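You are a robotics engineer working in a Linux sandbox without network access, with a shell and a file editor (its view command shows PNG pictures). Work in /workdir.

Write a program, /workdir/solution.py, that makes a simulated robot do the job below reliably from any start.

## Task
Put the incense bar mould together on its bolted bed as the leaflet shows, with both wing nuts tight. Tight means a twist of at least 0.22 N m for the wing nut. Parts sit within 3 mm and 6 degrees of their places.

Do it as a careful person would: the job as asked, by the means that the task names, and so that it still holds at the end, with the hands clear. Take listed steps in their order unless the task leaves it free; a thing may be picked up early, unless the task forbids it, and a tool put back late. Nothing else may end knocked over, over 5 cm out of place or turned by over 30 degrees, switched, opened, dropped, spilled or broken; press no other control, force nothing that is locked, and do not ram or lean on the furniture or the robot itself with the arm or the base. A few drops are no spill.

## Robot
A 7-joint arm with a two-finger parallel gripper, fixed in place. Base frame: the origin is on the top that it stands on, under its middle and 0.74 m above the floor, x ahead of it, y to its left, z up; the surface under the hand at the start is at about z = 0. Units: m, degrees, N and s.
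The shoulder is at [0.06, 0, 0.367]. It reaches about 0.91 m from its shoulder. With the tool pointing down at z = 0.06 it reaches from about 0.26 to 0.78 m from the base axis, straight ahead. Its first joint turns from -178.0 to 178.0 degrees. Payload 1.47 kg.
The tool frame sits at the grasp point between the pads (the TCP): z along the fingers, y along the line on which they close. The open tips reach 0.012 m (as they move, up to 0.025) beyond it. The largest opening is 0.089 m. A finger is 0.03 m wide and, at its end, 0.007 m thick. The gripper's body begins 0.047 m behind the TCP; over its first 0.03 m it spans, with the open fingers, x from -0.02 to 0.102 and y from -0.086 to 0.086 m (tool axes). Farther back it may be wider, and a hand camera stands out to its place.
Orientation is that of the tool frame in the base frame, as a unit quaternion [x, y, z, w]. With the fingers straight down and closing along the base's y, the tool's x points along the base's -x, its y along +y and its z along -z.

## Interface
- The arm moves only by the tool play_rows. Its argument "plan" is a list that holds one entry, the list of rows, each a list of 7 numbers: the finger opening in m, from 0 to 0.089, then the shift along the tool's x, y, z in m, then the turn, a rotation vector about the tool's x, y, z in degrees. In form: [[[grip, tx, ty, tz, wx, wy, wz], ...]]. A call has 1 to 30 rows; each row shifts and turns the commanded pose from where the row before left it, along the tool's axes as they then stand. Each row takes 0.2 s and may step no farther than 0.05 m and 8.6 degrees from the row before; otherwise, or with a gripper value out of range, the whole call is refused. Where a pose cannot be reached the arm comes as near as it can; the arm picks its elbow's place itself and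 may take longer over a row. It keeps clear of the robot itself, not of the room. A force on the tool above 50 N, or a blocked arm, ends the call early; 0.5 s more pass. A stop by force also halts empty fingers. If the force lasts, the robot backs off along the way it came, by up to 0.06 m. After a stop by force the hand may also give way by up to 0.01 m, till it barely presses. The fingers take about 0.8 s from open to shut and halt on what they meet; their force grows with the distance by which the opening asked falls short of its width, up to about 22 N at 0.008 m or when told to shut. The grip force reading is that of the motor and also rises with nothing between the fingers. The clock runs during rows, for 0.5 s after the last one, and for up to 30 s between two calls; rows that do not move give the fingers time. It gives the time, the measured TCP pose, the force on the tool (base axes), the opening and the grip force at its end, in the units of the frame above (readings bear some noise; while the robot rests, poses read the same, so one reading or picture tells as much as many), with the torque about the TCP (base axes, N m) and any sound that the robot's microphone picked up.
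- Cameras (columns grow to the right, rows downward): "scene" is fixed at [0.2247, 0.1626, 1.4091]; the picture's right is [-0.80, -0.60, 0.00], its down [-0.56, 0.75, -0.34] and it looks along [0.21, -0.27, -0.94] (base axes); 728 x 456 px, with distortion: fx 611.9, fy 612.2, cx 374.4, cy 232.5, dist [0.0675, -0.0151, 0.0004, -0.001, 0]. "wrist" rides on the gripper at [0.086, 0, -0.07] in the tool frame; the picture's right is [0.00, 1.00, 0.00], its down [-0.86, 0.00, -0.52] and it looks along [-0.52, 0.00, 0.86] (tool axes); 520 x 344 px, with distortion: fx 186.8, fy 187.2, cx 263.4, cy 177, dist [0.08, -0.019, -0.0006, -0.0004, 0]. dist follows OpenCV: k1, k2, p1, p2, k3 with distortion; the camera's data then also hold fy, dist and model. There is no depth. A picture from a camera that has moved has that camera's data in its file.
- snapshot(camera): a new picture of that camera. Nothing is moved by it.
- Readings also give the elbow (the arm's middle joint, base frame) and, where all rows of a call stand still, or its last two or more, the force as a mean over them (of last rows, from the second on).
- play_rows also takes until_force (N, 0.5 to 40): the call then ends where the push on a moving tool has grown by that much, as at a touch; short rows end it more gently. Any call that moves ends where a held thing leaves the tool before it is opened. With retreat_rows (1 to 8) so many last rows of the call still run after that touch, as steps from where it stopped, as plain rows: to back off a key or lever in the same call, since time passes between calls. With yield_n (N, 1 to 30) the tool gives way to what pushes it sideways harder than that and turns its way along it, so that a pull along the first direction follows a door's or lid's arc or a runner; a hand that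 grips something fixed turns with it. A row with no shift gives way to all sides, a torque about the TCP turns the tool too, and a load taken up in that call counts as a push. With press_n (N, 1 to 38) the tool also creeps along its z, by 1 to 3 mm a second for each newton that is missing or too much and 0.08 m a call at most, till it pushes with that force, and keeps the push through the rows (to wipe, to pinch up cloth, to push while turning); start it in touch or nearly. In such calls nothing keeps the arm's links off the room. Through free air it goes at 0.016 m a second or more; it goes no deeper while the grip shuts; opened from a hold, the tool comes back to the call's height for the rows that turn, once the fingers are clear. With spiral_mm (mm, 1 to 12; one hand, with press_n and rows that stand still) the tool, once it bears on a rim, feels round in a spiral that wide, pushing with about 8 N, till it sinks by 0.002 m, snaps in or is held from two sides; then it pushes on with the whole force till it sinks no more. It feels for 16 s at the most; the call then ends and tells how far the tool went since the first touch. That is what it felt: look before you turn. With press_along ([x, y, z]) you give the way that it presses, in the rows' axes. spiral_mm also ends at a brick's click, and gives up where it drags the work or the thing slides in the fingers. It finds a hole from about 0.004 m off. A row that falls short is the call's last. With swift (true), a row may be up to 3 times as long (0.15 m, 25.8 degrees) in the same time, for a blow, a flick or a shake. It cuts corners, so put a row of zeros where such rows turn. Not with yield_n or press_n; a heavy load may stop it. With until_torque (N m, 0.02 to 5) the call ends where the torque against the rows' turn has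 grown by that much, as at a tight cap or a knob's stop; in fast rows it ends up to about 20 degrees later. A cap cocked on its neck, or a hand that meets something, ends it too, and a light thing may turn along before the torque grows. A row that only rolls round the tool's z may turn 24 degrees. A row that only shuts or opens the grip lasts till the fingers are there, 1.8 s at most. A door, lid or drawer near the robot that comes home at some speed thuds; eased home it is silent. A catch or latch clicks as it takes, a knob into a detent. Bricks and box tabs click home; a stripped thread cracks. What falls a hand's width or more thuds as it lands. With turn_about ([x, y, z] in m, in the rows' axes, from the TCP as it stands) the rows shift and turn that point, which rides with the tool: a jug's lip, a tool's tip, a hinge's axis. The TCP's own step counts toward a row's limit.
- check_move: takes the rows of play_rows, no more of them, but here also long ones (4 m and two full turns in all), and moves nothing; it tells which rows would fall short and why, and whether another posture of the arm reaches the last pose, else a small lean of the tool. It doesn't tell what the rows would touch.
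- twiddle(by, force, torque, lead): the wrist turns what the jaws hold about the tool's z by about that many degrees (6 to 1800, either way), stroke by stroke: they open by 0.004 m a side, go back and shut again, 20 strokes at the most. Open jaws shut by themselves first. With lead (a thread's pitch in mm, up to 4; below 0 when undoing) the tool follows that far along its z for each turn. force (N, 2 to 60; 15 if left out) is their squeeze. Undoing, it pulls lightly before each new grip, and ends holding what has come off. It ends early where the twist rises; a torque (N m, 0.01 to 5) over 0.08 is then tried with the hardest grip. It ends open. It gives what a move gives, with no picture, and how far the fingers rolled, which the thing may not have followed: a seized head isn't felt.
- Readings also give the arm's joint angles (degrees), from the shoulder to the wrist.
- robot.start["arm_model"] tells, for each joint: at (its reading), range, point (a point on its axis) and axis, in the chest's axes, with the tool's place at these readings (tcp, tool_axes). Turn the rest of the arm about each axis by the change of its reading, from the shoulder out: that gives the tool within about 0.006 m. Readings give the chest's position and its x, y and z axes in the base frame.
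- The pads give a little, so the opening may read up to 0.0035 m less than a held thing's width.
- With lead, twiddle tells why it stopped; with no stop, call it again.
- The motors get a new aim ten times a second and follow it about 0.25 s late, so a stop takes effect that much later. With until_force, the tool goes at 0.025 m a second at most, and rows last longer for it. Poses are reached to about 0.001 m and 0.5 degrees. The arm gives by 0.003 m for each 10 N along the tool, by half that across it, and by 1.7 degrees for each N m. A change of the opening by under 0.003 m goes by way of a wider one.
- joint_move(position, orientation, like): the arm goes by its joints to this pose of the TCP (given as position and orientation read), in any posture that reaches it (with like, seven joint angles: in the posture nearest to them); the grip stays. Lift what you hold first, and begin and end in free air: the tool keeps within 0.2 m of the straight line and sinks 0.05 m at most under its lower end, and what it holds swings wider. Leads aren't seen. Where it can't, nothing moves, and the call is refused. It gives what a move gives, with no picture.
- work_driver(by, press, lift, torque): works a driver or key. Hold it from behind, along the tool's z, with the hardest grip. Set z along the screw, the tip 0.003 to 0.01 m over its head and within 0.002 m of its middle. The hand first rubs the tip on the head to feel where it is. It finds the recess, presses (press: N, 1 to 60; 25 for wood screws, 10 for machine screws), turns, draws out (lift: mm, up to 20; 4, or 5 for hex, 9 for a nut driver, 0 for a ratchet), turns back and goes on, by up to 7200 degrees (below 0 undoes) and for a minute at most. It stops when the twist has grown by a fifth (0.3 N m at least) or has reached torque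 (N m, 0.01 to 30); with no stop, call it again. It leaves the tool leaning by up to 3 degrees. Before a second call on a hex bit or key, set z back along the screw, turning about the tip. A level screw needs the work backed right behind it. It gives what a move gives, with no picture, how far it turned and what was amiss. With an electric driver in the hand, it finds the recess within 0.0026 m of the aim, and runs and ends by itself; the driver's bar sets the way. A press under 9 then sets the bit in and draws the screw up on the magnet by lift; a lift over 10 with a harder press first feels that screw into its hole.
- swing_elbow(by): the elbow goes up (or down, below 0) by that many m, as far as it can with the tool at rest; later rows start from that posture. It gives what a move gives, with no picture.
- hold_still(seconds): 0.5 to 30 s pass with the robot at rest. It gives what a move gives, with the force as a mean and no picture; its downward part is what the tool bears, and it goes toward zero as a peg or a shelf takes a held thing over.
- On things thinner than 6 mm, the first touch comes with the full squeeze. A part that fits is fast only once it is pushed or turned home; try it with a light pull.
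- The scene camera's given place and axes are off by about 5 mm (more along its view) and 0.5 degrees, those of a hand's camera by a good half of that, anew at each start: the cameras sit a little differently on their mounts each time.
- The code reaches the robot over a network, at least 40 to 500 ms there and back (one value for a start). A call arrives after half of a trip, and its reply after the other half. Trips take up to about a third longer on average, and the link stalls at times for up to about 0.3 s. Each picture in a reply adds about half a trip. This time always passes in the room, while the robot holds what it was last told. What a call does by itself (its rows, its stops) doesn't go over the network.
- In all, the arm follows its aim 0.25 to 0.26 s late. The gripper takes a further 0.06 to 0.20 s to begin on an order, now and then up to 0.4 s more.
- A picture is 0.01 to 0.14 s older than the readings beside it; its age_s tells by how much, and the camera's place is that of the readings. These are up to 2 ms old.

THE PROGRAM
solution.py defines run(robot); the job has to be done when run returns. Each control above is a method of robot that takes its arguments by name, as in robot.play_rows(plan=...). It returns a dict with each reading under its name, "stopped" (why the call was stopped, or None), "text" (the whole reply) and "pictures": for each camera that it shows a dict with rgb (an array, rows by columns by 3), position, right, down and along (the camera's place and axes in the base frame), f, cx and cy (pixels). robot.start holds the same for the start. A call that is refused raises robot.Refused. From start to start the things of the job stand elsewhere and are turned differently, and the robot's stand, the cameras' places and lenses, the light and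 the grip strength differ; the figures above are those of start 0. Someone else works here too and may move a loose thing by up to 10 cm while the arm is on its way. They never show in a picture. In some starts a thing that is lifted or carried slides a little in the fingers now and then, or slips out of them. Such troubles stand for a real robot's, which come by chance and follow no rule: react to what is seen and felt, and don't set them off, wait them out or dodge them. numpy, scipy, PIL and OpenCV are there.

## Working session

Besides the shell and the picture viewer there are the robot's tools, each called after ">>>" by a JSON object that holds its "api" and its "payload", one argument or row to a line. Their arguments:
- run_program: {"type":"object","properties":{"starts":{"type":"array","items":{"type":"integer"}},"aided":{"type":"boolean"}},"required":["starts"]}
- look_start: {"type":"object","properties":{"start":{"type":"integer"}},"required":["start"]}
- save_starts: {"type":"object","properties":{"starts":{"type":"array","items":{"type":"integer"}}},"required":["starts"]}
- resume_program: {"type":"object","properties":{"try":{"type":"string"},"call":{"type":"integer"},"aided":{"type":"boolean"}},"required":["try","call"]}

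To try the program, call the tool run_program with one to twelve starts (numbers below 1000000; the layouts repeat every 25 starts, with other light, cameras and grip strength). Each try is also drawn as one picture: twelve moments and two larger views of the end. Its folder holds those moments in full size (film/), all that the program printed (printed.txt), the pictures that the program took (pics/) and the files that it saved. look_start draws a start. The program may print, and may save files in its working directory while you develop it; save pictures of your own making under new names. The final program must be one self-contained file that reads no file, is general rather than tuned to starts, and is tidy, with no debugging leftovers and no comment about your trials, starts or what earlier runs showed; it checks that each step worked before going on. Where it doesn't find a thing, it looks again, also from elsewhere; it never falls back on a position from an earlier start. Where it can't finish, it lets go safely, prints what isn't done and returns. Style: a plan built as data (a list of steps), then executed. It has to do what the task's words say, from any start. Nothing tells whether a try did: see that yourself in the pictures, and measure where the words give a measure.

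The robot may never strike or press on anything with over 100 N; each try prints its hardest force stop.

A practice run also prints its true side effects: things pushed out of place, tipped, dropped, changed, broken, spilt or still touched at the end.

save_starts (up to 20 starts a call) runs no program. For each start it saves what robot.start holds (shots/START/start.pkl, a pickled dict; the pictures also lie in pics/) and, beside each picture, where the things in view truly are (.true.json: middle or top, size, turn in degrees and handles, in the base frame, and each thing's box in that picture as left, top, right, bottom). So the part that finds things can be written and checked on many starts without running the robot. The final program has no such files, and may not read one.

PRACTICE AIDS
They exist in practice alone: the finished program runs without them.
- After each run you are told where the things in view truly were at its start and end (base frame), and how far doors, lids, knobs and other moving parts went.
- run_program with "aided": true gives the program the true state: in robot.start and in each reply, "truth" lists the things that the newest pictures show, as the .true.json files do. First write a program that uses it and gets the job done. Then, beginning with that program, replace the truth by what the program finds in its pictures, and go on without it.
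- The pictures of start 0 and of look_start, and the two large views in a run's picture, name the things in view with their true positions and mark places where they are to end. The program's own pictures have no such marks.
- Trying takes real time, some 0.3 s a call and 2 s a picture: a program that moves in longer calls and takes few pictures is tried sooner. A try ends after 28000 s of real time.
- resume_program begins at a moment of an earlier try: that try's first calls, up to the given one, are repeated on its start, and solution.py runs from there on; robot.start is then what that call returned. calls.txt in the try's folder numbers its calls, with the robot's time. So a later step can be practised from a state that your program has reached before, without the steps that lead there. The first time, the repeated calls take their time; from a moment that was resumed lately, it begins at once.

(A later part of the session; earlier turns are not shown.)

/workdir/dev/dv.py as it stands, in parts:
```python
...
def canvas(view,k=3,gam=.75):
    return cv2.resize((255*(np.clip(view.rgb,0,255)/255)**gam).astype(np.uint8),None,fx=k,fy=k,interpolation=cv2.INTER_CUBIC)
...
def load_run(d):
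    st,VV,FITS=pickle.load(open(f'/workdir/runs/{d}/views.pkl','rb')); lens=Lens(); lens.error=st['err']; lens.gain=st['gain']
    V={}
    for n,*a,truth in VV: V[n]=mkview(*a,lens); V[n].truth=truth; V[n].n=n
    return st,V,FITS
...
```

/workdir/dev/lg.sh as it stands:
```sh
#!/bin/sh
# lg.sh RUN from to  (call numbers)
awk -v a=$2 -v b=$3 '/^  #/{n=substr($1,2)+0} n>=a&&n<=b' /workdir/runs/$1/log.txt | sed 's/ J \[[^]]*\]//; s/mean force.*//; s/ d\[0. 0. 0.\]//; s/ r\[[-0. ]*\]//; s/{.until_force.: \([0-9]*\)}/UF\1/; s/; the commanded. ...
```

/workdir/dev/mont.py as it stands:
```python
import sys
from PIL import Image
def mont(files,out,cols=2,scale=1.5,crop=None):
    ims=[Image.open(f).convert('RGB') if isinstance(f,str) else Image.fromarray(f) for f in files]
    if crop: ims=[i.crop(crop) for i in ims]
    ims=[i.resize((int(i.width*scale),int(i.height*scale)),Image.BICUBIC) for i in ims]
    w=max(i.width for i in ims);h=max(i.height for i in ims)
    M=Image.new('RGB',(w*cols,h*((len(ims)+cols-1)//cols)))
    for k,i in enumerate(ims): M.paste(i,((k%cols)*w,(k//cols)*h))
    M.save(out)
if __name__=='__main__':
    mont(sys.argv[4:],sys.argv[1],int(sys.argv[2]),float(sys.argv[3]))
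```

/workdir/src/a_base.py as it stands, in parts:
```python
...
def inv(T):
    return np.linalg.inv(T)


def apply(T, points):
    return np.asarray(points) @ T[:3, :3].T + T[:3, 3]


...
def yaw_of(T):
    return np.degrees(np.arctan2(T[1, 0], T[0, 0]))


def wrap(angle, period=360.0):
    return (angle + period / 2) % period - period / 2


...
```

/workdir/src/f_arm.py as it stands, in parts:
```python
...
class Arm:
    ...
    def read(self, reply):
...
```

View /tmp/m.png

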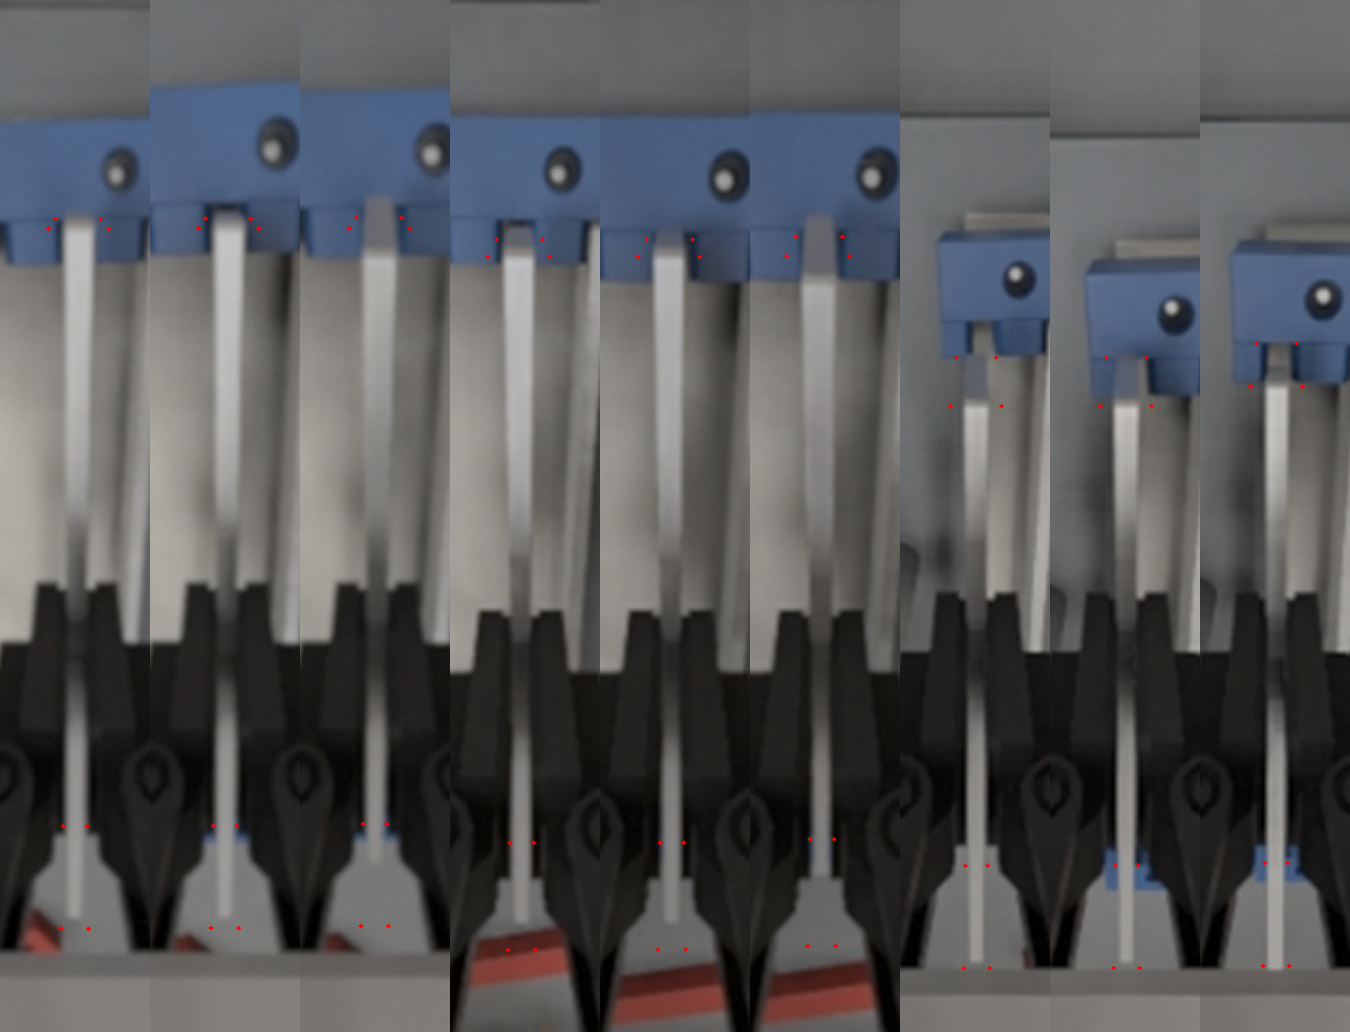

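```bash
cd /workdir && n=$(awk '/^  #/{n=substr($1,2)+0} /^take press/{m=n} END{print m}' runs/014_start0/log.txt); grep chose runs/014_start0/log.txt | tail -1; dev/lg.sh 014_start0 $((n+6)) $((n+14)) | grep -v "^lower"; for s in 0 1 2 3 4 6 7 8 9 10; do echo -n "$s: "; awk '/^STEP/{printf "| %s ", substr($3,1,1)} /-> lower False/{printf "x"} /-> lower True/{printf "o"}' runs/014_start$s/log.txt; echo; done;  n=$(awk '/^  #/{n=substr($1,2)+0} /^start_nut/{m=n} END{print m}' runs/014_start2/log.txt); dev/lg.sh 014_start2 $((n+1)) $((n+16)); echo ...;  dev/lg.sh 014_start2 355 372 | cut -c1-150; python - <<'E'
import pickle,json
st,VV,F=pickle.load(open('/workdir/runs/014_start10/views.pkl','rb'))
print([t for t in VV[2][-1]+VV[3][-1]+VV[1][-1] if t['name'] in('liner rest','parts rack')])
s=pickle.load(open('/workdir/shots/0/start.pkl','rb')); print([(j['range']) for j in s['arm_model']['joints']] if 'joints' in s['arm_model'] else s['arm_model'])
E
```

```text
  chose [ 126. -174.   -0.] grasp [-18.  -0.  31.] lean 15 drop 0.0 span/roll [array([203.,  20.]), array([405.,  52.])] cpu 0.6
 #279 t440 n1 d[ 3.8 0. 14.2] UF5 p [ 123.6 -193.4 30.2] F [-0.6, 0.3, 0.3] T [0.01, 0.0, 0.0] w43.3
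 #280 t441 n2 d[-1. 0.1 0.3] p [ 123.4 -193.3 30.4] F [-0.2, 1.0, 0.4] T [-0.01, 0.0, 0.02] w43.3
 #281 t443 n2 d[-1. 0.1 0.3] p [ 123.5 -191.7 30.7] F [0.0, 0.0, 0.2] T [-0.01, 0.01, -0.02] w43.3
 #282 t444 n2 d[ 1. -0.1 -0.3] p [ 123.4 -191.7 30.6] F [-0.4, -0.2, 0.7] T [-0.02, 0.04, -0.01] w43.3
 #283 t445 n2 d[ 1. -0.1 -0.3] p [ 123.3 -193.2 30.3] F [-0.1, 0.1, -0.5] T [0.0, -0.04, -0.02] w43.3
 #284 t446 n2 p [ 123.3 -193.3 30.2] F [-0.4, -0.7, 0.2] T [0.06, -0.03, 0.0] w29.8 
 #285 t448 n3 d[ -3.7 -0. -13.5] p [ 123.6 -193.7 44.2] F [0.0, -0.7, -0.8] T [-0.03, 0.02, -0.03] w29.8
insert press bar
 #286 t453 n21 d[ -4.7 -317.4 -106.3] r[-2.1 -0. -7.5] p [ 434.4 -236.9 147.9] F [-0.6, -0.1, -1.5] T [-0.09, 0.0, 0.0] w29.8
 fit check_hold press bar [287] m0.10 s1.00 moved [ 0. 0.1 -0.5] [-0. 0.9 0.1]
 check_hold TRUE-belief [ -8.1 0. -13.3] tilt 47 (belief 1.0)
0: | l o| e o| e o| w o| w o| w o| w xo| r o| r o| r o| p xxxxxxxxxxx
1: | l o| e | e o| e o| w o| w o| w | w xo| w xxxxxxo| r o| r o| r | r | r | p o| w | w | w | w 
2: | l o| e o| e o| w o| w xo| w o| w o| r o| r o| r o| p o| w | w | w | w | w 
3: | l o| e o| e o| w o| w xxxxxxxxxxx
4: | l o| e xo| e | e | e | w o| w o| w o| w xxxxxxxxxxx
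6: | l o| e o| e | e o| w o| w xxxxxxxxxxx
7: | l o| e o| e | e | e | w xxo| w o| w | w o| w xxo| r xxxxxxxxxxx
8: | l o| e o| e o| w o| w o| w xxo| w xxxxxxxxxxx
9: | l o| e | e o| e o| w o| w | w xxxxxxxxxxx
10: | l o| e o| e | e o| w o| w o| w xxxxxxxxxxx
 #299 t400 n29 d[ 99.8 -129.6 -102.5] r[ -0.3 0.1 -204.9] p [ 436. -164.3 156.6] F [-0.1, -0.6, -0.7] T [0.03, 0.0, 0.03] w4.3
 fit check_hold wing nut [300] m0.63 s0.48 moved [ 0.6 -0.1 -0.1] [ 0. 0. -0.]
 check_hold TRUE-belief [ 0.3 -0.3 0.8] tilt 0 (belief 0.3)
 #301 t401 n3 d[-0.4 -1.2 17.9] r[-0. 0.2 -0. ] p [ 434.5 -164.2 137.9] F [-0.3, 0.1, 0.0] T [-0.04, 0.0, 0.01] w4.3
 fit check_hold wing nut [302] m0.57 s0.48 moved [ 0. -0.1 -0.3] [ 0. -0.7 -0. ]
 check_hold TRUE-belief [ 1.2 -1.1 0.5] tilt 0 (belief 0.6)
 #303 t402 n2 d[ 1.3 0.5 -0. ] r[-0. -0.5 0. ] p [ 434.9 -163.1 137.8] F [0.5, -0.2, 0.1] T [0.01, 0.01, 0.03] w4.3
 #304 t403 n2 r[ 0. -0.5 -0. ] p [ 435.4 -162.8 138.3] F [-0.8, 0.6, -0.2] T [-0.05, -0.01, -0.01] w4.3
 #305 t404 n2 d[-0.9 0.4 0. ] p [ 435. -163.9 138.2] F [-0.5, 0.0, -0.1] T [0.04, 0.01, 0.04] w4.3
 #306 t406 n5 d[ 0.1 -0. 8. ] UF4 p [ 435. -164.1 133.6] F [-0.3, 0.8, -0.1] T [0.05, 0.0, 0.02] w4.3 stopped in row 5: TOUCH
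 #307 t409 n12 r[ 0. 0. 180.] {'press_n': 5} p [ 435.4 -163.4 132.5] F [-1.2, 1.5, 3.0] T [0.23, -0.08, 0.04] w4.3
 #308 t410 n5 d[ 0.1 0. -5. ] UF5 p [ 435.3 -163.5 132.5] F [0.1, 0.1, -0.2] T [0.0, -0.03, -0.02] w4.3 stopped in row 5: TOUCH
 #309 t414 n10 d[ 0.5 -0.1 -1.4] r[ 0.2 -0.9 -179.9] p [ 435. -164. 133.4] F [0.1, 0.7, 0.3] T [0.02, 0.03, -0.01] w49.6
 #310 t415 n2 p [ 435. -164.1 133.4] F [0.1, -0.4, 0.0] T [-0.03, -0.01, 0.0] w4.5 
 #311 t417 n8 d[0.2 0.2 0.1] r[ 0.3 0.2 179.7] {'until_torque': 0.15} p [ 435.1 -163.8 133. ] F [0.5, 3.1, 0.4] T [-0.03, 0.02, 0.03] w4.5
 #312 t420 n10 d[ 0.1 -0.2 -0.3] r[ -0.1 0.2 -180.2] p [ 435.6 -164.7 133.6] F [-0.4, -0.6, 0.1] T [-0.02, 0.02, 0.01] w49.6
 #313 t422 n2 p [ 435.1 -164.5 133.3] F [-2.8, 0.2, 0.2] T [0.03, 0.05, -0.03] w4.4 
 #314 t424 n8 d[ 0.5 -0.1 0.7] r[ -0.4 0.4 180.2] {'until_torque': 0.15} p [ 435.2 -163.5 132.7] F [-4.1, 2.6, 3.1] T [0.04, 0.07, 0.02] w4.4
...
 #355 t510 n2 p [ 435.3 -163.3 126.5] F [-1.5, 1.1, 0.3] T [0.02, 0.04, -0.01] w4.4 
 #356 t511 n15 d[-0.6 0.2 0.1] r[ 0.1 -0.1 179.7] {'until_torque': 0.15} p [ 435.5 -163.5 126.4] F [0.0, 1.3, 0.1] T [-0.02, 0.03, -0.25] w4.4 stopped
tighten
 #357 t512 n3 r[0. 0. 4.] p [ 435.5 -163.5 126.4] F [-0.6, 0.5, 0.5] T [-0.17, 0.12, 0.24] w5.0 
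 #358 t514 n3 r[0. 0. 4.] p [ 435.5 -163.5 126.4] F [-0.6, -0.6, -0.1] T [-0.2, 0.15, 0.33] w5.0 
 #359 t515 n3 r[0. 0. 4.] p [ 435.6 -163.5 126.4] F [-0.1, -0.2, 0.7] T [0.16, -0.15, 0.37] w5.0 
 #360 t516 n3 r[0. 0. 4.] p [ 435.6 -163.5 126.4] F [0.4, 0.7, -0.2] T [-0.18, 0.2, 0.48] w5.0 
 #361 t517 n3 r[0. 0. 4.] p [ 435.6 -163.6 126.4] F [0.6, -0.9, 0.1] T [0.04, -0.14, 0.67] w5.3 
 -> tighten True
 #362 t518 n2 p [ 435.6 -163.5 126.4] F [-0.6, 0.3, 0.9] T [0.01, 0.01, 0.0] w30.0 
check_seat wing nut
 #363 t520 n3 d[ -0.1 0. -25. ] p [ 435.3 -163.6 151. ] F [0.8, 0.3, 0.2] T [-0.01, 0.0, -0.02] w30.0
 #365 t522 n6 d[ -0.1 0.1 -50. ] p [ 435.5 -162.3 200.6] F [0.4, -0.5, 0.1] T [0.02, 0.0, -0.01] w30.0
 fit check_seat wing nut [364, 366] m0.93 s1.00 moved [ 0.1 -0.1 0.1] [ 0. -1.5 0.5]
 -> check_seat True
 check_seat TRUE-belief [ 0.7 -0.2 0.6] tilt 0 (belief 1.5)
STEP 12 wing nut
SETBACK there is no way to take the wing nut
 #368 t523 n3 d[ -0.1 0.1 -40. ] p [ 436.2 -163.2 240.5] F [0.6, -0.4, 0.1] T [0.01, 0.03, 0.0] w30.0
STEP 12 wing nut
SETBACK there is no way to take the wing nut
 #370 t524 n3 d[ -0.1 0.1 -40. ] p [ 435.2 -163.8 281.4] F [-0.3, 0.2, 0.0] T [-0.02, 0.01, -0.05] w30.0
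STEP 12 wing nut
SETBACK there is no way to take the wing nut
 #372 t526 n3 d[ -0.1 0.1 -40. ] p [ 434.8 -163.7 320.7] F [-0.1, -1.0, -0.2] T [0.01, -0.04, 0.0] w30.0
[{'name': 'liner rest', 'centre': [0.363, -0.231, 0.007], 'size': [0.124, 0.05, 0.014], 'yaw': -139.0, 'tilt': 0, 'foot_top_z': [0.0, 0.014]}, {'name': 'parts rack', 'centre': [0.625, 0.243, 0.009], 'size': [0.13, 0.248, 0.018], 'yaw': -137.0, 'tilt': 0, 'foot_top_z': [0.0, 0.018]}, {'name': 'liner rest', 'centre': [0.363, -0.231, 0.007], 'size': [0.124, 0.05, 0.014], 'yaw': -139.0, 'tilt': 0, 'foot_top_z': [0.0, 0.014]}]
{'at': [-100.75, -46.88, 62.45, 119.34, 40.37, 87.68, 129.88], 'range': [[-175.0, 175.0], [-116.0, 118.0], [-175.0, 175.0], [-3.0, 181.0], [-175.0, 175.0], [-95.0, 178.0], [-175.0, 175.0]], 'point': [[0.06, 0.0, 0.0], [0.06, 0.0, 0.0], [0.0999, 0.2101, 0.2003], [0.1425, 0.1851, 0.218], [0.4022, -0.047, 0.2631], [0.4022, -0.047, 0.2631], [0.4509, -0.1053, 0.1661]], 'axis': [[0.0, 0.0, 1.0], [0.9824, -0.1866, 0.0], [0.1362, 0.7171, 0.6835], [0.5674, 0.5091, -0.6472], [0.6411, -0.7663, -0.0407], [0.767, 0.6417, -0.0001], [-0.0001, 0.0001, -1.0]], 'slides': [False, False, False, False, False, False, False], 'tcp': [0.4509, -0.1053, 0.0163], 'tool_axes': [[-1.0, -0.0007, 0.0001], [-0.0007, 1.0, 0.0001], [-0.0001, 0.0001, -1.0]]}
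```

```bash
cd /workdir && python - <<'E'
exec(open('/workdir/dev/dv.py').read())
print(cv2.__version__, hasattr(cv2,'createLineSegmentDetector'))
for s in (0,1,2,3,4,6,8,9,10):
    st,V,FITS=load_run('014_start%d'%s); bed=st['bed']; o=[]
    for fn,name,vs,T,P,m,se in FITS:
        if fn=='check_seat' and name=='end comb':
            Q=inv(bed)@P; t=min((t for t in V[vs[0]].truth if t['name']==name),key=lambda t:np.linalg.norm(t['centre'][:2]-P[:2,3]))
            o.append('(%.1f %.1f z%.1f yaw %.1f | true %s %.0f)'%(*(Q[:3,3]*1000),wrap(yaw_of(Q)+90,180),np.round(apply(inv(bed),t['centre'])[:2]*1000,1),wrap(t['yaw']-yaw_of(bed),180)))
    print(s,*o)
st,V,FITS=load_run('014_start8'); bed=st['bed']
ns=[vs for fn,name,vs,*_ in FITS if fn=='check_seat' and name=='end comb']; print(ns)
ims=[]
for n in (ns[0][0],ns[1][0]):
    v=V[n]; ims.append(canvas(v,4,.7)[450:1150,700:1400])
n=[vs for fn,name,vs,*_ in FITS if fn=='check_seat' and name=='wall'][0][0]
ims.append(canvas(V[n],4,.7)[150:850,700:1400]); ims.append(canvas(V[n],4,.7)[676:1376,700:1400])
mont(ims,'/tmp/m.png',2,.9)
E
```

```text
4.12.0 True
0 (95.6 0.3 z17.5 yaw -0.1 | true [95.5 -1. ] -0) (-94.9 0.2 z18.0 yaw 0.4 | true [-94.5   0.2] 1)
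1 (94.9 -0.8 z18.0 yaw -0.1 | true [95.7 -0.1] -0) (-94.5 -0.9 z17.8 yaw -0.3 | true [-94.3  -1. ] -0)
2 (94.8 0.2 z17.5 yaw 0.1 | true [95.6  0. ] 0) (-94.7 -0.6 z17.4 yaw -0.1 | true [-94.4   0. ] 0)
3 (95.3 -0.7 z16.3 yaw 0.3 | true [95.  -0.4] 0) (-94.9 -1.0 z16.4 yaw 0.1 | true [-95.   -0.5] 0)
4 (95.7 -0.4 z17.4 yaw -0.0 | true [95.7 -0.7] -0)
6 (95.3 -1.0 z17.5 yaw -0.0 | true [96.3 -0.1] -0) (-95.2 -0.2 z17.1 yaw -0.1 | true [-94.7   0.2] -0)
8 (95.0 -0.4 z17.4 yaw 0.0 | true [95.1 -0.6] 0) (-94.8 0.7 z16.8 yaw 0.2 | true [-94.9  -0.7] 0)
9 (95.0 -0.7 z18.2 yaw -0.0 | true [94.8 -1.2] -0) (-94.6 -0.4 z18.4 yaw -0.1 | true [-95.4  -0.5] -0)
10 (94.5 0.3 z17.2 yaw -0.1 | true [95.  -0.8] 0) (-95.0 0.6 z16.9 yaw -0.2 | true [-94.5  -0.9] 0)
[[62, 64], [88, 90]]
```

View /tmp/m.png

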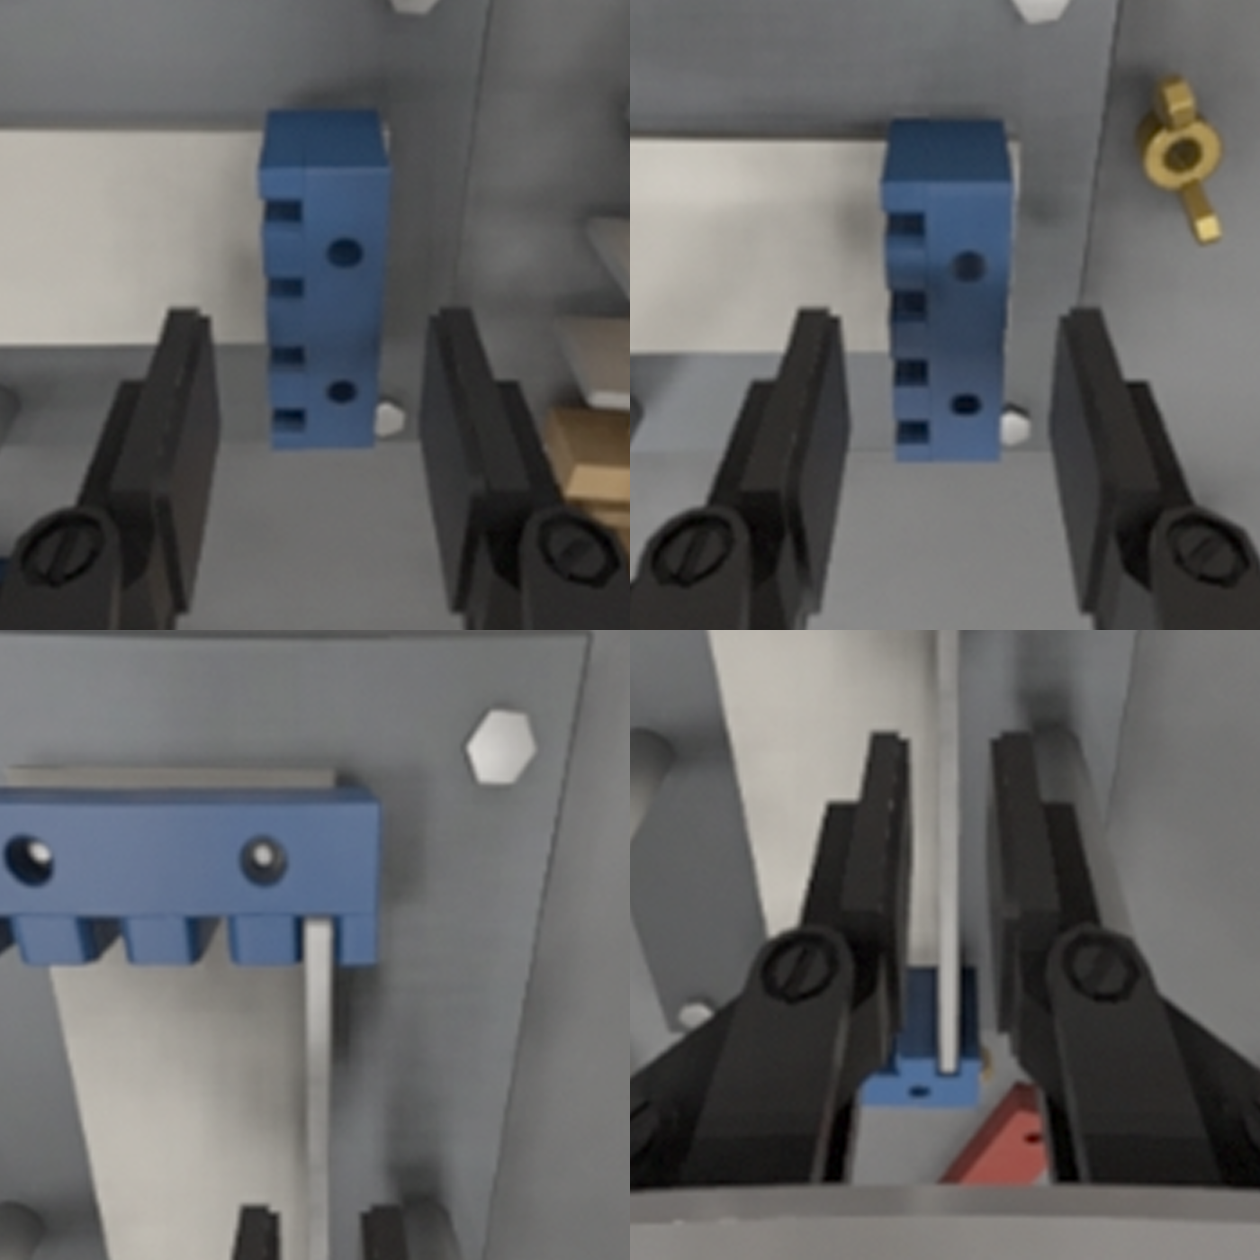

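```bash
cd /workdir; ls; wc -l src/*.py dev/*.py; cat src/a_base.py src/b_shapes.py src/c_view.py
```

```text
dev
mk.sh
pics
runs
shots
solution.py
src
start0
   77 src/a_base.py
  142 src/b_shapes.py
   94 src/c_view.py
  152 src/d_fit.py
   79 src/e_bed.py
  140 src/f_arm.py
  153 src/g_bench.py
  245 src/h_work.py
   26 dev/arm2.py
   41 dev/cam0.py
   46 dev/dv.py
    9 dev/e1.py
   49 dev/e2.py
   20 dev/e3.py
   20 dev/e4.py
   53 dev/hooks.py
   29 dev/kin.py
   34 dev/lib0.py
   12 dev/mont.py
    5 dev/refit.py
    2 dev/sh.py
   15 dev/t1.py
    7 dev/t10.py
   26 dev/t11.py
   21 dev/t12.py
   14 dev/t13.py
   23 dev/t14.py
   11 dev/t15.py
   10 dev/t16.py
   30 dev/t17.py
    9 dev/t18.py
    7 dev/t2.py
   11 dev/t3.py
   12 dev/t4.py
   35 dev/t5.py
   21 dev/t6.py
   10 dev/t7.py
   12 dev/t8.py
   12 dev/t9.py
   36 dev/tail1.py
   42 dev/tail_nut.py
   37 dev/tail_survey.py
 1829 total
"""Assembles the incense bar mould on its bolted bed, in the order of its leaflet.

All seeing is done with the wrist camera: known shapes are fitted to its pictures, on the
table, in the fingers and again in their seats. Poses are 4x4 matrices in metres; the
drawings of the parts and of the hand are in millimetres.
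"""
import itertools
from dataclasses import dataclass, field

import cv2
import numpy as np
from scipy import ndimage
from scipy.optimize import least_squares
from scipy.spatial.transform import Rotation

MM = 0.001
UP = np.array([0.0, 0.0, 1.0])


class Setback(Exception):
    """A step went wrong in a way that another attempt may mend."""


# ---------------------------------------------------------------- poses

def pose(xyz=(0, 0, 0), yaw=0.0, pitch=0.0, roll=0.0):
    T = np.eye(4)
    T[:3, :3] = Rotation.from_euler("ZYX", [yaw, pitch, roll], degrees=True).as_matrix()
    T[:3, 3] = xyz
    return T


def motion(v):
    """The pose for a shift v[:3] (m) and a rotation vector v[3:] (rad)."""
    T = np.eye(4)
    T[:3, :3] = Rotation.from_rotvec(v[3:6]).as_matrix()
    T[:3, 3] = v[:3]
    return T


def as_motion(T):
    return np.r_[T[:3, 3], Rotation.from_matrix(T[:3, :3]).as_rotvec()]


def inv(T):
    return np.linalg.inv(T)


def apply(T, points):
    return np.asarray(points) @ T[:3, :3].T + T[:3, 3]


def raised(T, dz):
    return pose((0, 0, dz)) @ T


def yaw_of(T):
    return np.degrees(np.arctan2(T[1, 0], T[0, 0]))


def wrap(angle, period=360.0):
    return (angle + period / 2) % period - period / 2


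def angle_between(A, B):
    return np.degrees(np.linalg.norm(as_motion(inv(A) @ B)[3:]))


def distance(A, B):
    return np.linalg.norm(A[:3, 3] - B[:3, 3])


def hand_pose(xyz, yaw, lean=0.0):
    """Fingers down, the camera's side towards yaw; a lean swings the tips to that side."""
    return pose(xyz, yaw, -lean, 180.0)


# ---------------------------------------------------------------- drawings (mm)

def boxes(*spans):
    """Boxes given as (x0, x1, y0, y1, z0, z1), as an array of low and high corners in metres."""
    return np.sort(np.array(spans, float).reshape(-1, 3, 2), axis=2).transpose(0, 2, 1) * MM


def circle(x, y, radius, z, count=12):
    """A closed line, anticlockwise from above; a negative radius makes it run the other way."""
    turns = np.sign(radius) * np.linspace(0, 2 * np.pi, count + 1)
    return np.c_[x + abs(radius) * np.cos(turns), y + abs(radius) * np.sin(turns), np.full(count + 1, z)]


def depth_in(solids, points):
    """How far each point lies outside the nearest of these boxes; below zero inside one."""
    q = abs(points[:, None] - solids.mean(axis=1)) - (solids[:, 1] - solids[:, 0]) / 2
    return (np.linalg.norm(np.maximum(q, 0), axis=2) + np.minimum(q.max(axis=2), 0)).min(axis=1)


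def blocked(solids, eye, points):
    """Whether one of the boxes stands between the eye and each point."""
    rays = points - eye
    t = (solids - eye)[None] / np.where(abs(rays) < 1e-9, 1e-9, rays)[:, None, None]
    enter, leave = t.min(axis=2).max(axis=2), t.max(axis=2).min(axis=2)
    end = 1 - 1.5 * MM / np.linalg.norm(rays, axis=1)[:, None]
    return ((enter < leave) & (leave > 0) & (enter < end)).any(axis=1)


def skin(solids, pitch=5 * MM):
    """Points all over the surfaces of these boxes."""
    points = []
    for low, high in solids:
        axes = [np.linspace(a, b, int(np.ceil((b - a) / pitch)) + 1) for a, b in zip(low, high)]
        grid = np.stack(np.meshgrid(*axes), -1).reshape(-1, 3)
        points.append(grid[((grid == low) | (grid == high)).any(axis=1)])
    return np.vstack(points)


def tip_depth(opening):
    """How far the fingertips reach beyond the TCP; they swing on links."""
    link = 56.7 * MM
    return 25.5 * MM - link + np.sqrt(link ** 2 - (opening / 2 - 8 * MM) ** 2)


def hand_solids(opening):
    """The fingers, their links, the gripper's body and the camera, in the tool frame."""
    w, tip = max(opening, 0.0) / 2 / MM, tip_depth(opening) / MM
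    finger = [(15, w, w + 7, 15, 0), (15, w, w + 13, 42, 15), (17, w, w + 19, 60, 42),
              (20, w - 6, w + 30, 75, 55), (20, w, w + 42, 105, 68)]
    return boxes(*[(-x, x, side * y0, side * y1, tip - z0, tip - z1)
                   for x, y0, y1, z0, z1 in finger for side in (1, -1)],
                 (-30, 30, -52, 52, -80, -47), (-40, 40, -52, 52, -260, -80), (-58, -30, -30, 30, -125, -85),
                 (76, 112, -16, 16, -108, -66), (38, 90, -12, 12, -135, -90))


SHOULDER = np.array([0.06, 0.0, 0.367])
STAND = boxes((-130, 140, -125, 210, 65, 100), (-90, 90, -90, 90, 0, 65), (-10, 130, -70, 70, 100, 430))
WIDEST = 0.089

BOLT_RADIUS = 6.5 * MM
BOLTS = np.array([(x, y, 15.0) for x in (113, -113) for y in (60.5, -60.5)]) * MM
PIN_TIPS = np.array([(x, y, 40.3) for x in (99, -99) for y in (18, -18)]) * MM
COLLARS = np.array([(0, 56, 75), (0, -56, 75)]) * MM
PLATE = boxes((-125, 125, -72.5, 72.5, 0, 12))
POSTS = boxes(*[(x - 6, x + 6, y - 6, y + 6, 10, z) for x, y, z in BOLTS / MM],
              *[(x - 2.5, x + 2.5, y - 2.5, y + 2.5, 10, z) for x, y, z in PIN_TIPS / MM],
              *[(-7.5, 7.5, y - 7.5, y + 7.5, 10, z) for _, y, z in COLLARS / MM],
              *[(-4, 4, y - 4, y + 4, z, 97.5) for _, y, z in COLLARS / MM])


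def oblong(x0, x1, half, z0, z1=None):
    """The outline of a face from x0 to x1, rising from z0 to z1."""
    z1 = z0 if z1 is None else z1
    return [(x0, -half, z0), (x1, -half, z1), (x1, half, z1), (x0, half, z0), (x0, -half, z0)]


def both_ends(*lines):
    return [np.array(line) * turn for line in lines for turn in ([1, 1, 1], [-1, -1, 1])]


def comb_outline():
    line = [(-36, -12), (36, -12), (36, 12)]
    for x in (27, 9, -9, -27):
        line += [(x + 3.8, 12), (x + 3.8, 4), (x - 3.8, 4), (x - 3.8, 12)]
    return [(x, y, 30) for x, y in line + [(-36, 12), (-36, -12)]]


@dataclass(eq=False)
class Shape:
    """A kind of thing. Its origin is the middle of its underside, and x runs along it."""
    name: str
    paint: tuple            # colour of its top, where the table is (100, 100, 100)
    solids: np.ndarray
    outlines: list          # edges of its top faces, with the face on their left
    levels: tuple = (0,)    # heights at which it may stand at first
    period: int = 180       # the turn after which it looks the same
    width: float = 0        # across y, where the fingers take it
    spare: float = 0        # how much wider they open on the way down
    tips: float = 0         # how far above its underside the fingertips are
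    offsets: tuple = (0,)   # how far along it from its middle they may be
    entry: float = 0        # how far above its seat it meets the pins, slots or studs

    def __post_init__(self):
        points, tangents = [], []
        for line in self.outlines:
            for a, b in itertools.pairwise(np.array(line, float)):
                length = np.linalg.norm(b - a)
                count = max(1, round(length / (1.2 if length < 20 else 3.0)))
                points += [a + (b - a) * (k + 0.5) / count for k in range(count)]
                tangents += [(b - a) / length] * count
        self.rim, self.tangents = np.array(points) * MM, np.array(tangents)
        self.inward = np.cross(UP, self.tangents)
        lengthwise = abs(self.tangents[:, 0]) > abs(self.tangents[:, 1])
        self.weight = np.where(lengthwise, 1.0, max(1.0, 0.4 * lengthwise.sum() / (~lengthwise).sum()))
        self.size = np.ptp(self.solids.reshape(-1, 3), axis=0)
        self.skin = skin(self.solids, max(4 * MM, self.size[0] / 40))


LINER = Shape("liner", (185, 180, 171), boxes((-110, 110, -30, 30, 0, 6)),
              [oblong(-110, 110, 30, 6), *both_ends(circle(99, 18, -3.5, 6), circle(99, -18, -3.5, 6))],
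              levels=(14, 0), width=60, spare=16, tips=-1.0, offsets=(36, 45, 60, -36), entry=28.5)
COMB = Shape("end comb", (72, 95, 135), boxes((-36, 36, -12, 12, 0, 30)),
             [comb_outline(), circle(18, -4, -3.5, 30), circle(-18, -4, -3.5, 30)],
             period=360, width=24, spare=14, tips=13, offsets=(0, 18, -18), entry=22.5)
WALL = Shape("wall", (175, 170, 163), boxes((-90, 90, -2, 2, 0, 30)), [oblong(-90, 90, 2, 30)],
             levels=(8,), width=4, spare=10, tips=19, offsets=(10, 30, 50), entry=30)
RAMMER = Shape("rammer", (152, 118, 78),
               boxes((-82, 82, -6.5, 6.5, 0, 22), (-24, 24, -6.5, 6.5, 22, 26), (-18, 18, -6.5, 6.5, 26, 47)),
               [oblong(-18, 18, 6.5, 47), *both_ends([(18, -6.5, 30), *oblong(30, 82, 6.5, 22)[:4], (18, 6.5, 30)])],
               levels=(8, 0), width=13, spare=12, tips=34, entry=30)
BAR = Shape("press bar", (138, 65, 59), boxes((-72, 72, -15, 15, 0, 12)),
            [oblong(-72, 72, 15, 12), *both_ends(circle(56, 0, -4.8, 12))],
            width=30, spare=14, tips=2.5, offsets=(0, 15, -15, 30, -30), entry=22.5)
NUT = Shape("wing nut", (165, 140, 75),
            boxes((-7, 7, -7, 7, 0, 11), (9, 20, -2.1, 2.1, 6, 21), (-20, -9, -2.1, 2.1, 6, 21)),
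            [circle(0, 0, -4.45, 11.3, 16), *both_ends(circle(0, 0, 8.25, 11.3, 24)[2:11], oblong(12, 17.5, 2.1, 21.3))],
            width=4.2, spare=14, tips=13, entry=10.5)
LEAFLET = Shape("leaflet", (165, 160, 152),
                boxes(*[(-210, 210, 0.53 * z + 1, 0.53 * z + 3, z - 11, z) for z in range(11, 265, 11)]),
                [[(-210, 140, 264), (-210, 0, 0), (210, 0, 0), (210, 140, 264)]], period=360)


# ---------------------------------------------------------------- pictures

MOUNT = np.array([[0.0, -0.8563, -0.5165, 0.08625],
                  [1.0, 0.0, 0.0, 0.0],
                  [0.0, -0.5165, 0.8563, -0.06995],
                  [0.0, 0.0, 0.0, 1.0]])


class Lens:
    """What the wrist camera's pictures share: the error of its mount and its colour cast."""

    def __init__(self):
        self.error = np.eye(4)
        self.gain = np.ones(3, np.float32)


class View:
    """A wrist picture with the poses of the camera and of the hand."""

    def __init__(self, picture, lens, opening):
        self.lens, self.opening = lens, opening
        self.raw = np.asarray(picture["rgb"], np.float32)
        self.size = np.array(self.raw.shape[1::-1])
        self.focus = np.array([picture["f"], picture.get("fy", picture["f"])])
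        self.centre = np.array([picture["cx"], picture["cy"]])
        self.dist = np.array(picture.get("dist", np.zeros(5)), float)
        axes = np.column_stack([picture[k] for k in ("right", "down", "along")])
        self.given = np.eye(4)
        self.given[:3, :3] = Rotation.from_matrix(axes).as_matrix()
        self.given[:3, 3] = picture["position"]
        self.hand = self.given @ inv(MOUNT)

    @property
    def camera(self):
        return self.given @ self.lens.error

    @property
    def rgb(self):
        return self.raw * self.lens.gain

    def project(self, points):
        """Pixels of base-frame points; far off the picture for points out of the lens's field."""
        camera = self.camera
        q = (np.asarray(points) - camera[:3, 3]) @ camera[:3, :3]
        depth = np.maximum(q[..., 2], 1e-4)
        x, y = q[..., 0] / depth, q[..., 1] / depth
        r = x * x + y * y
        k1, k2, p1, p2, k3 = self.dist
        gain = 1 + r * (k1 + r * (k2 + r * k3))
        uv = np.stack([x * gain + 2 * p1 * x * y + p2 * (r + 2 * x * x),
                       y * gain + 2 * p2 * x * y + p1 * (r + 2 * y * y)], -1)
        return np.where((r < 3.2)[..., None], uv * self.focus + self.centre, -1000.0)

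    def on_plane(self, pixels, z):
        """Where the rays of these pixels meet the level plane at height z."""
        K = np.array([[self.focus[0], 0, self.centre[0]], [0, self.focus[1], self.centre[1]], [0, 0, 1]])
        flat = cv2.undistortPoints(np.asarray(pixels, float).reshape(-1, 1, 2), K, self.dist)
        camera = self.camera
        rays = np.c_[flat.reshape(-1, 2), np.ones(len(flat))] @ camera[:3, :3].T
        return camera[:3, 3] + rays * ((z - camera[2, 3]) / np.minimum(rays[:, 2], -1e-3))[:, None]

    def hidden(self, points):
        """Which of these points the fingers hide."""
        to_hand = inv(self.hand)
        fingers = hand_solids(self.opening + 3.5 * MM)[:10] + np.array([[-1.5], [1.5]]) * MM
        return blocked(fingers, apply(to_hand, self.camera[:3, 3]), apply(to_hand, points))

    def in_frame(self, pixels, margin):
        """Whether the pixels lie in the picture, and above the gripper's body at its foot."""
        return np.all((pixels > margin) & (pixels < self.size - [1, 32] - margin), axis=-1)


def sample(image, pixels):
    """The image's values at these pixels, which may be an array of any shape."""
    pixels = np.asarray(pixels, np.float32)
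    grid = pixels.reshape(len(pixels), -1, 2)
    values = cv2.remap(image.astype(np.float32, copy=False), grid, None, cv2.INTER_LINEAR,
                       borderMode=cv2.BORDER_REPLICATE)
    return values.reshape(pixels.shape[:-1] + image.shape[2:])


def peaks(image, size, floor):
    """Pixels (column, row) of the local maxima above floor, the highest first."""
    top = (image >= cv2.dilate(image, np.ones((size, size), np.uint8))) & (image > floor)
    rows, columns = np.nonzero(top)
    order = np.argsort(-image[rows, columns])
    return np.c_[columns, rows][order]


def vertex(before, at, after):
    """Offset of a parabola's top from the middle one of three samples."""
    return np.clip(0.5 * (before - after) / np.minimum(before - 2 * at + after, -1e-9), -1, 1)
```

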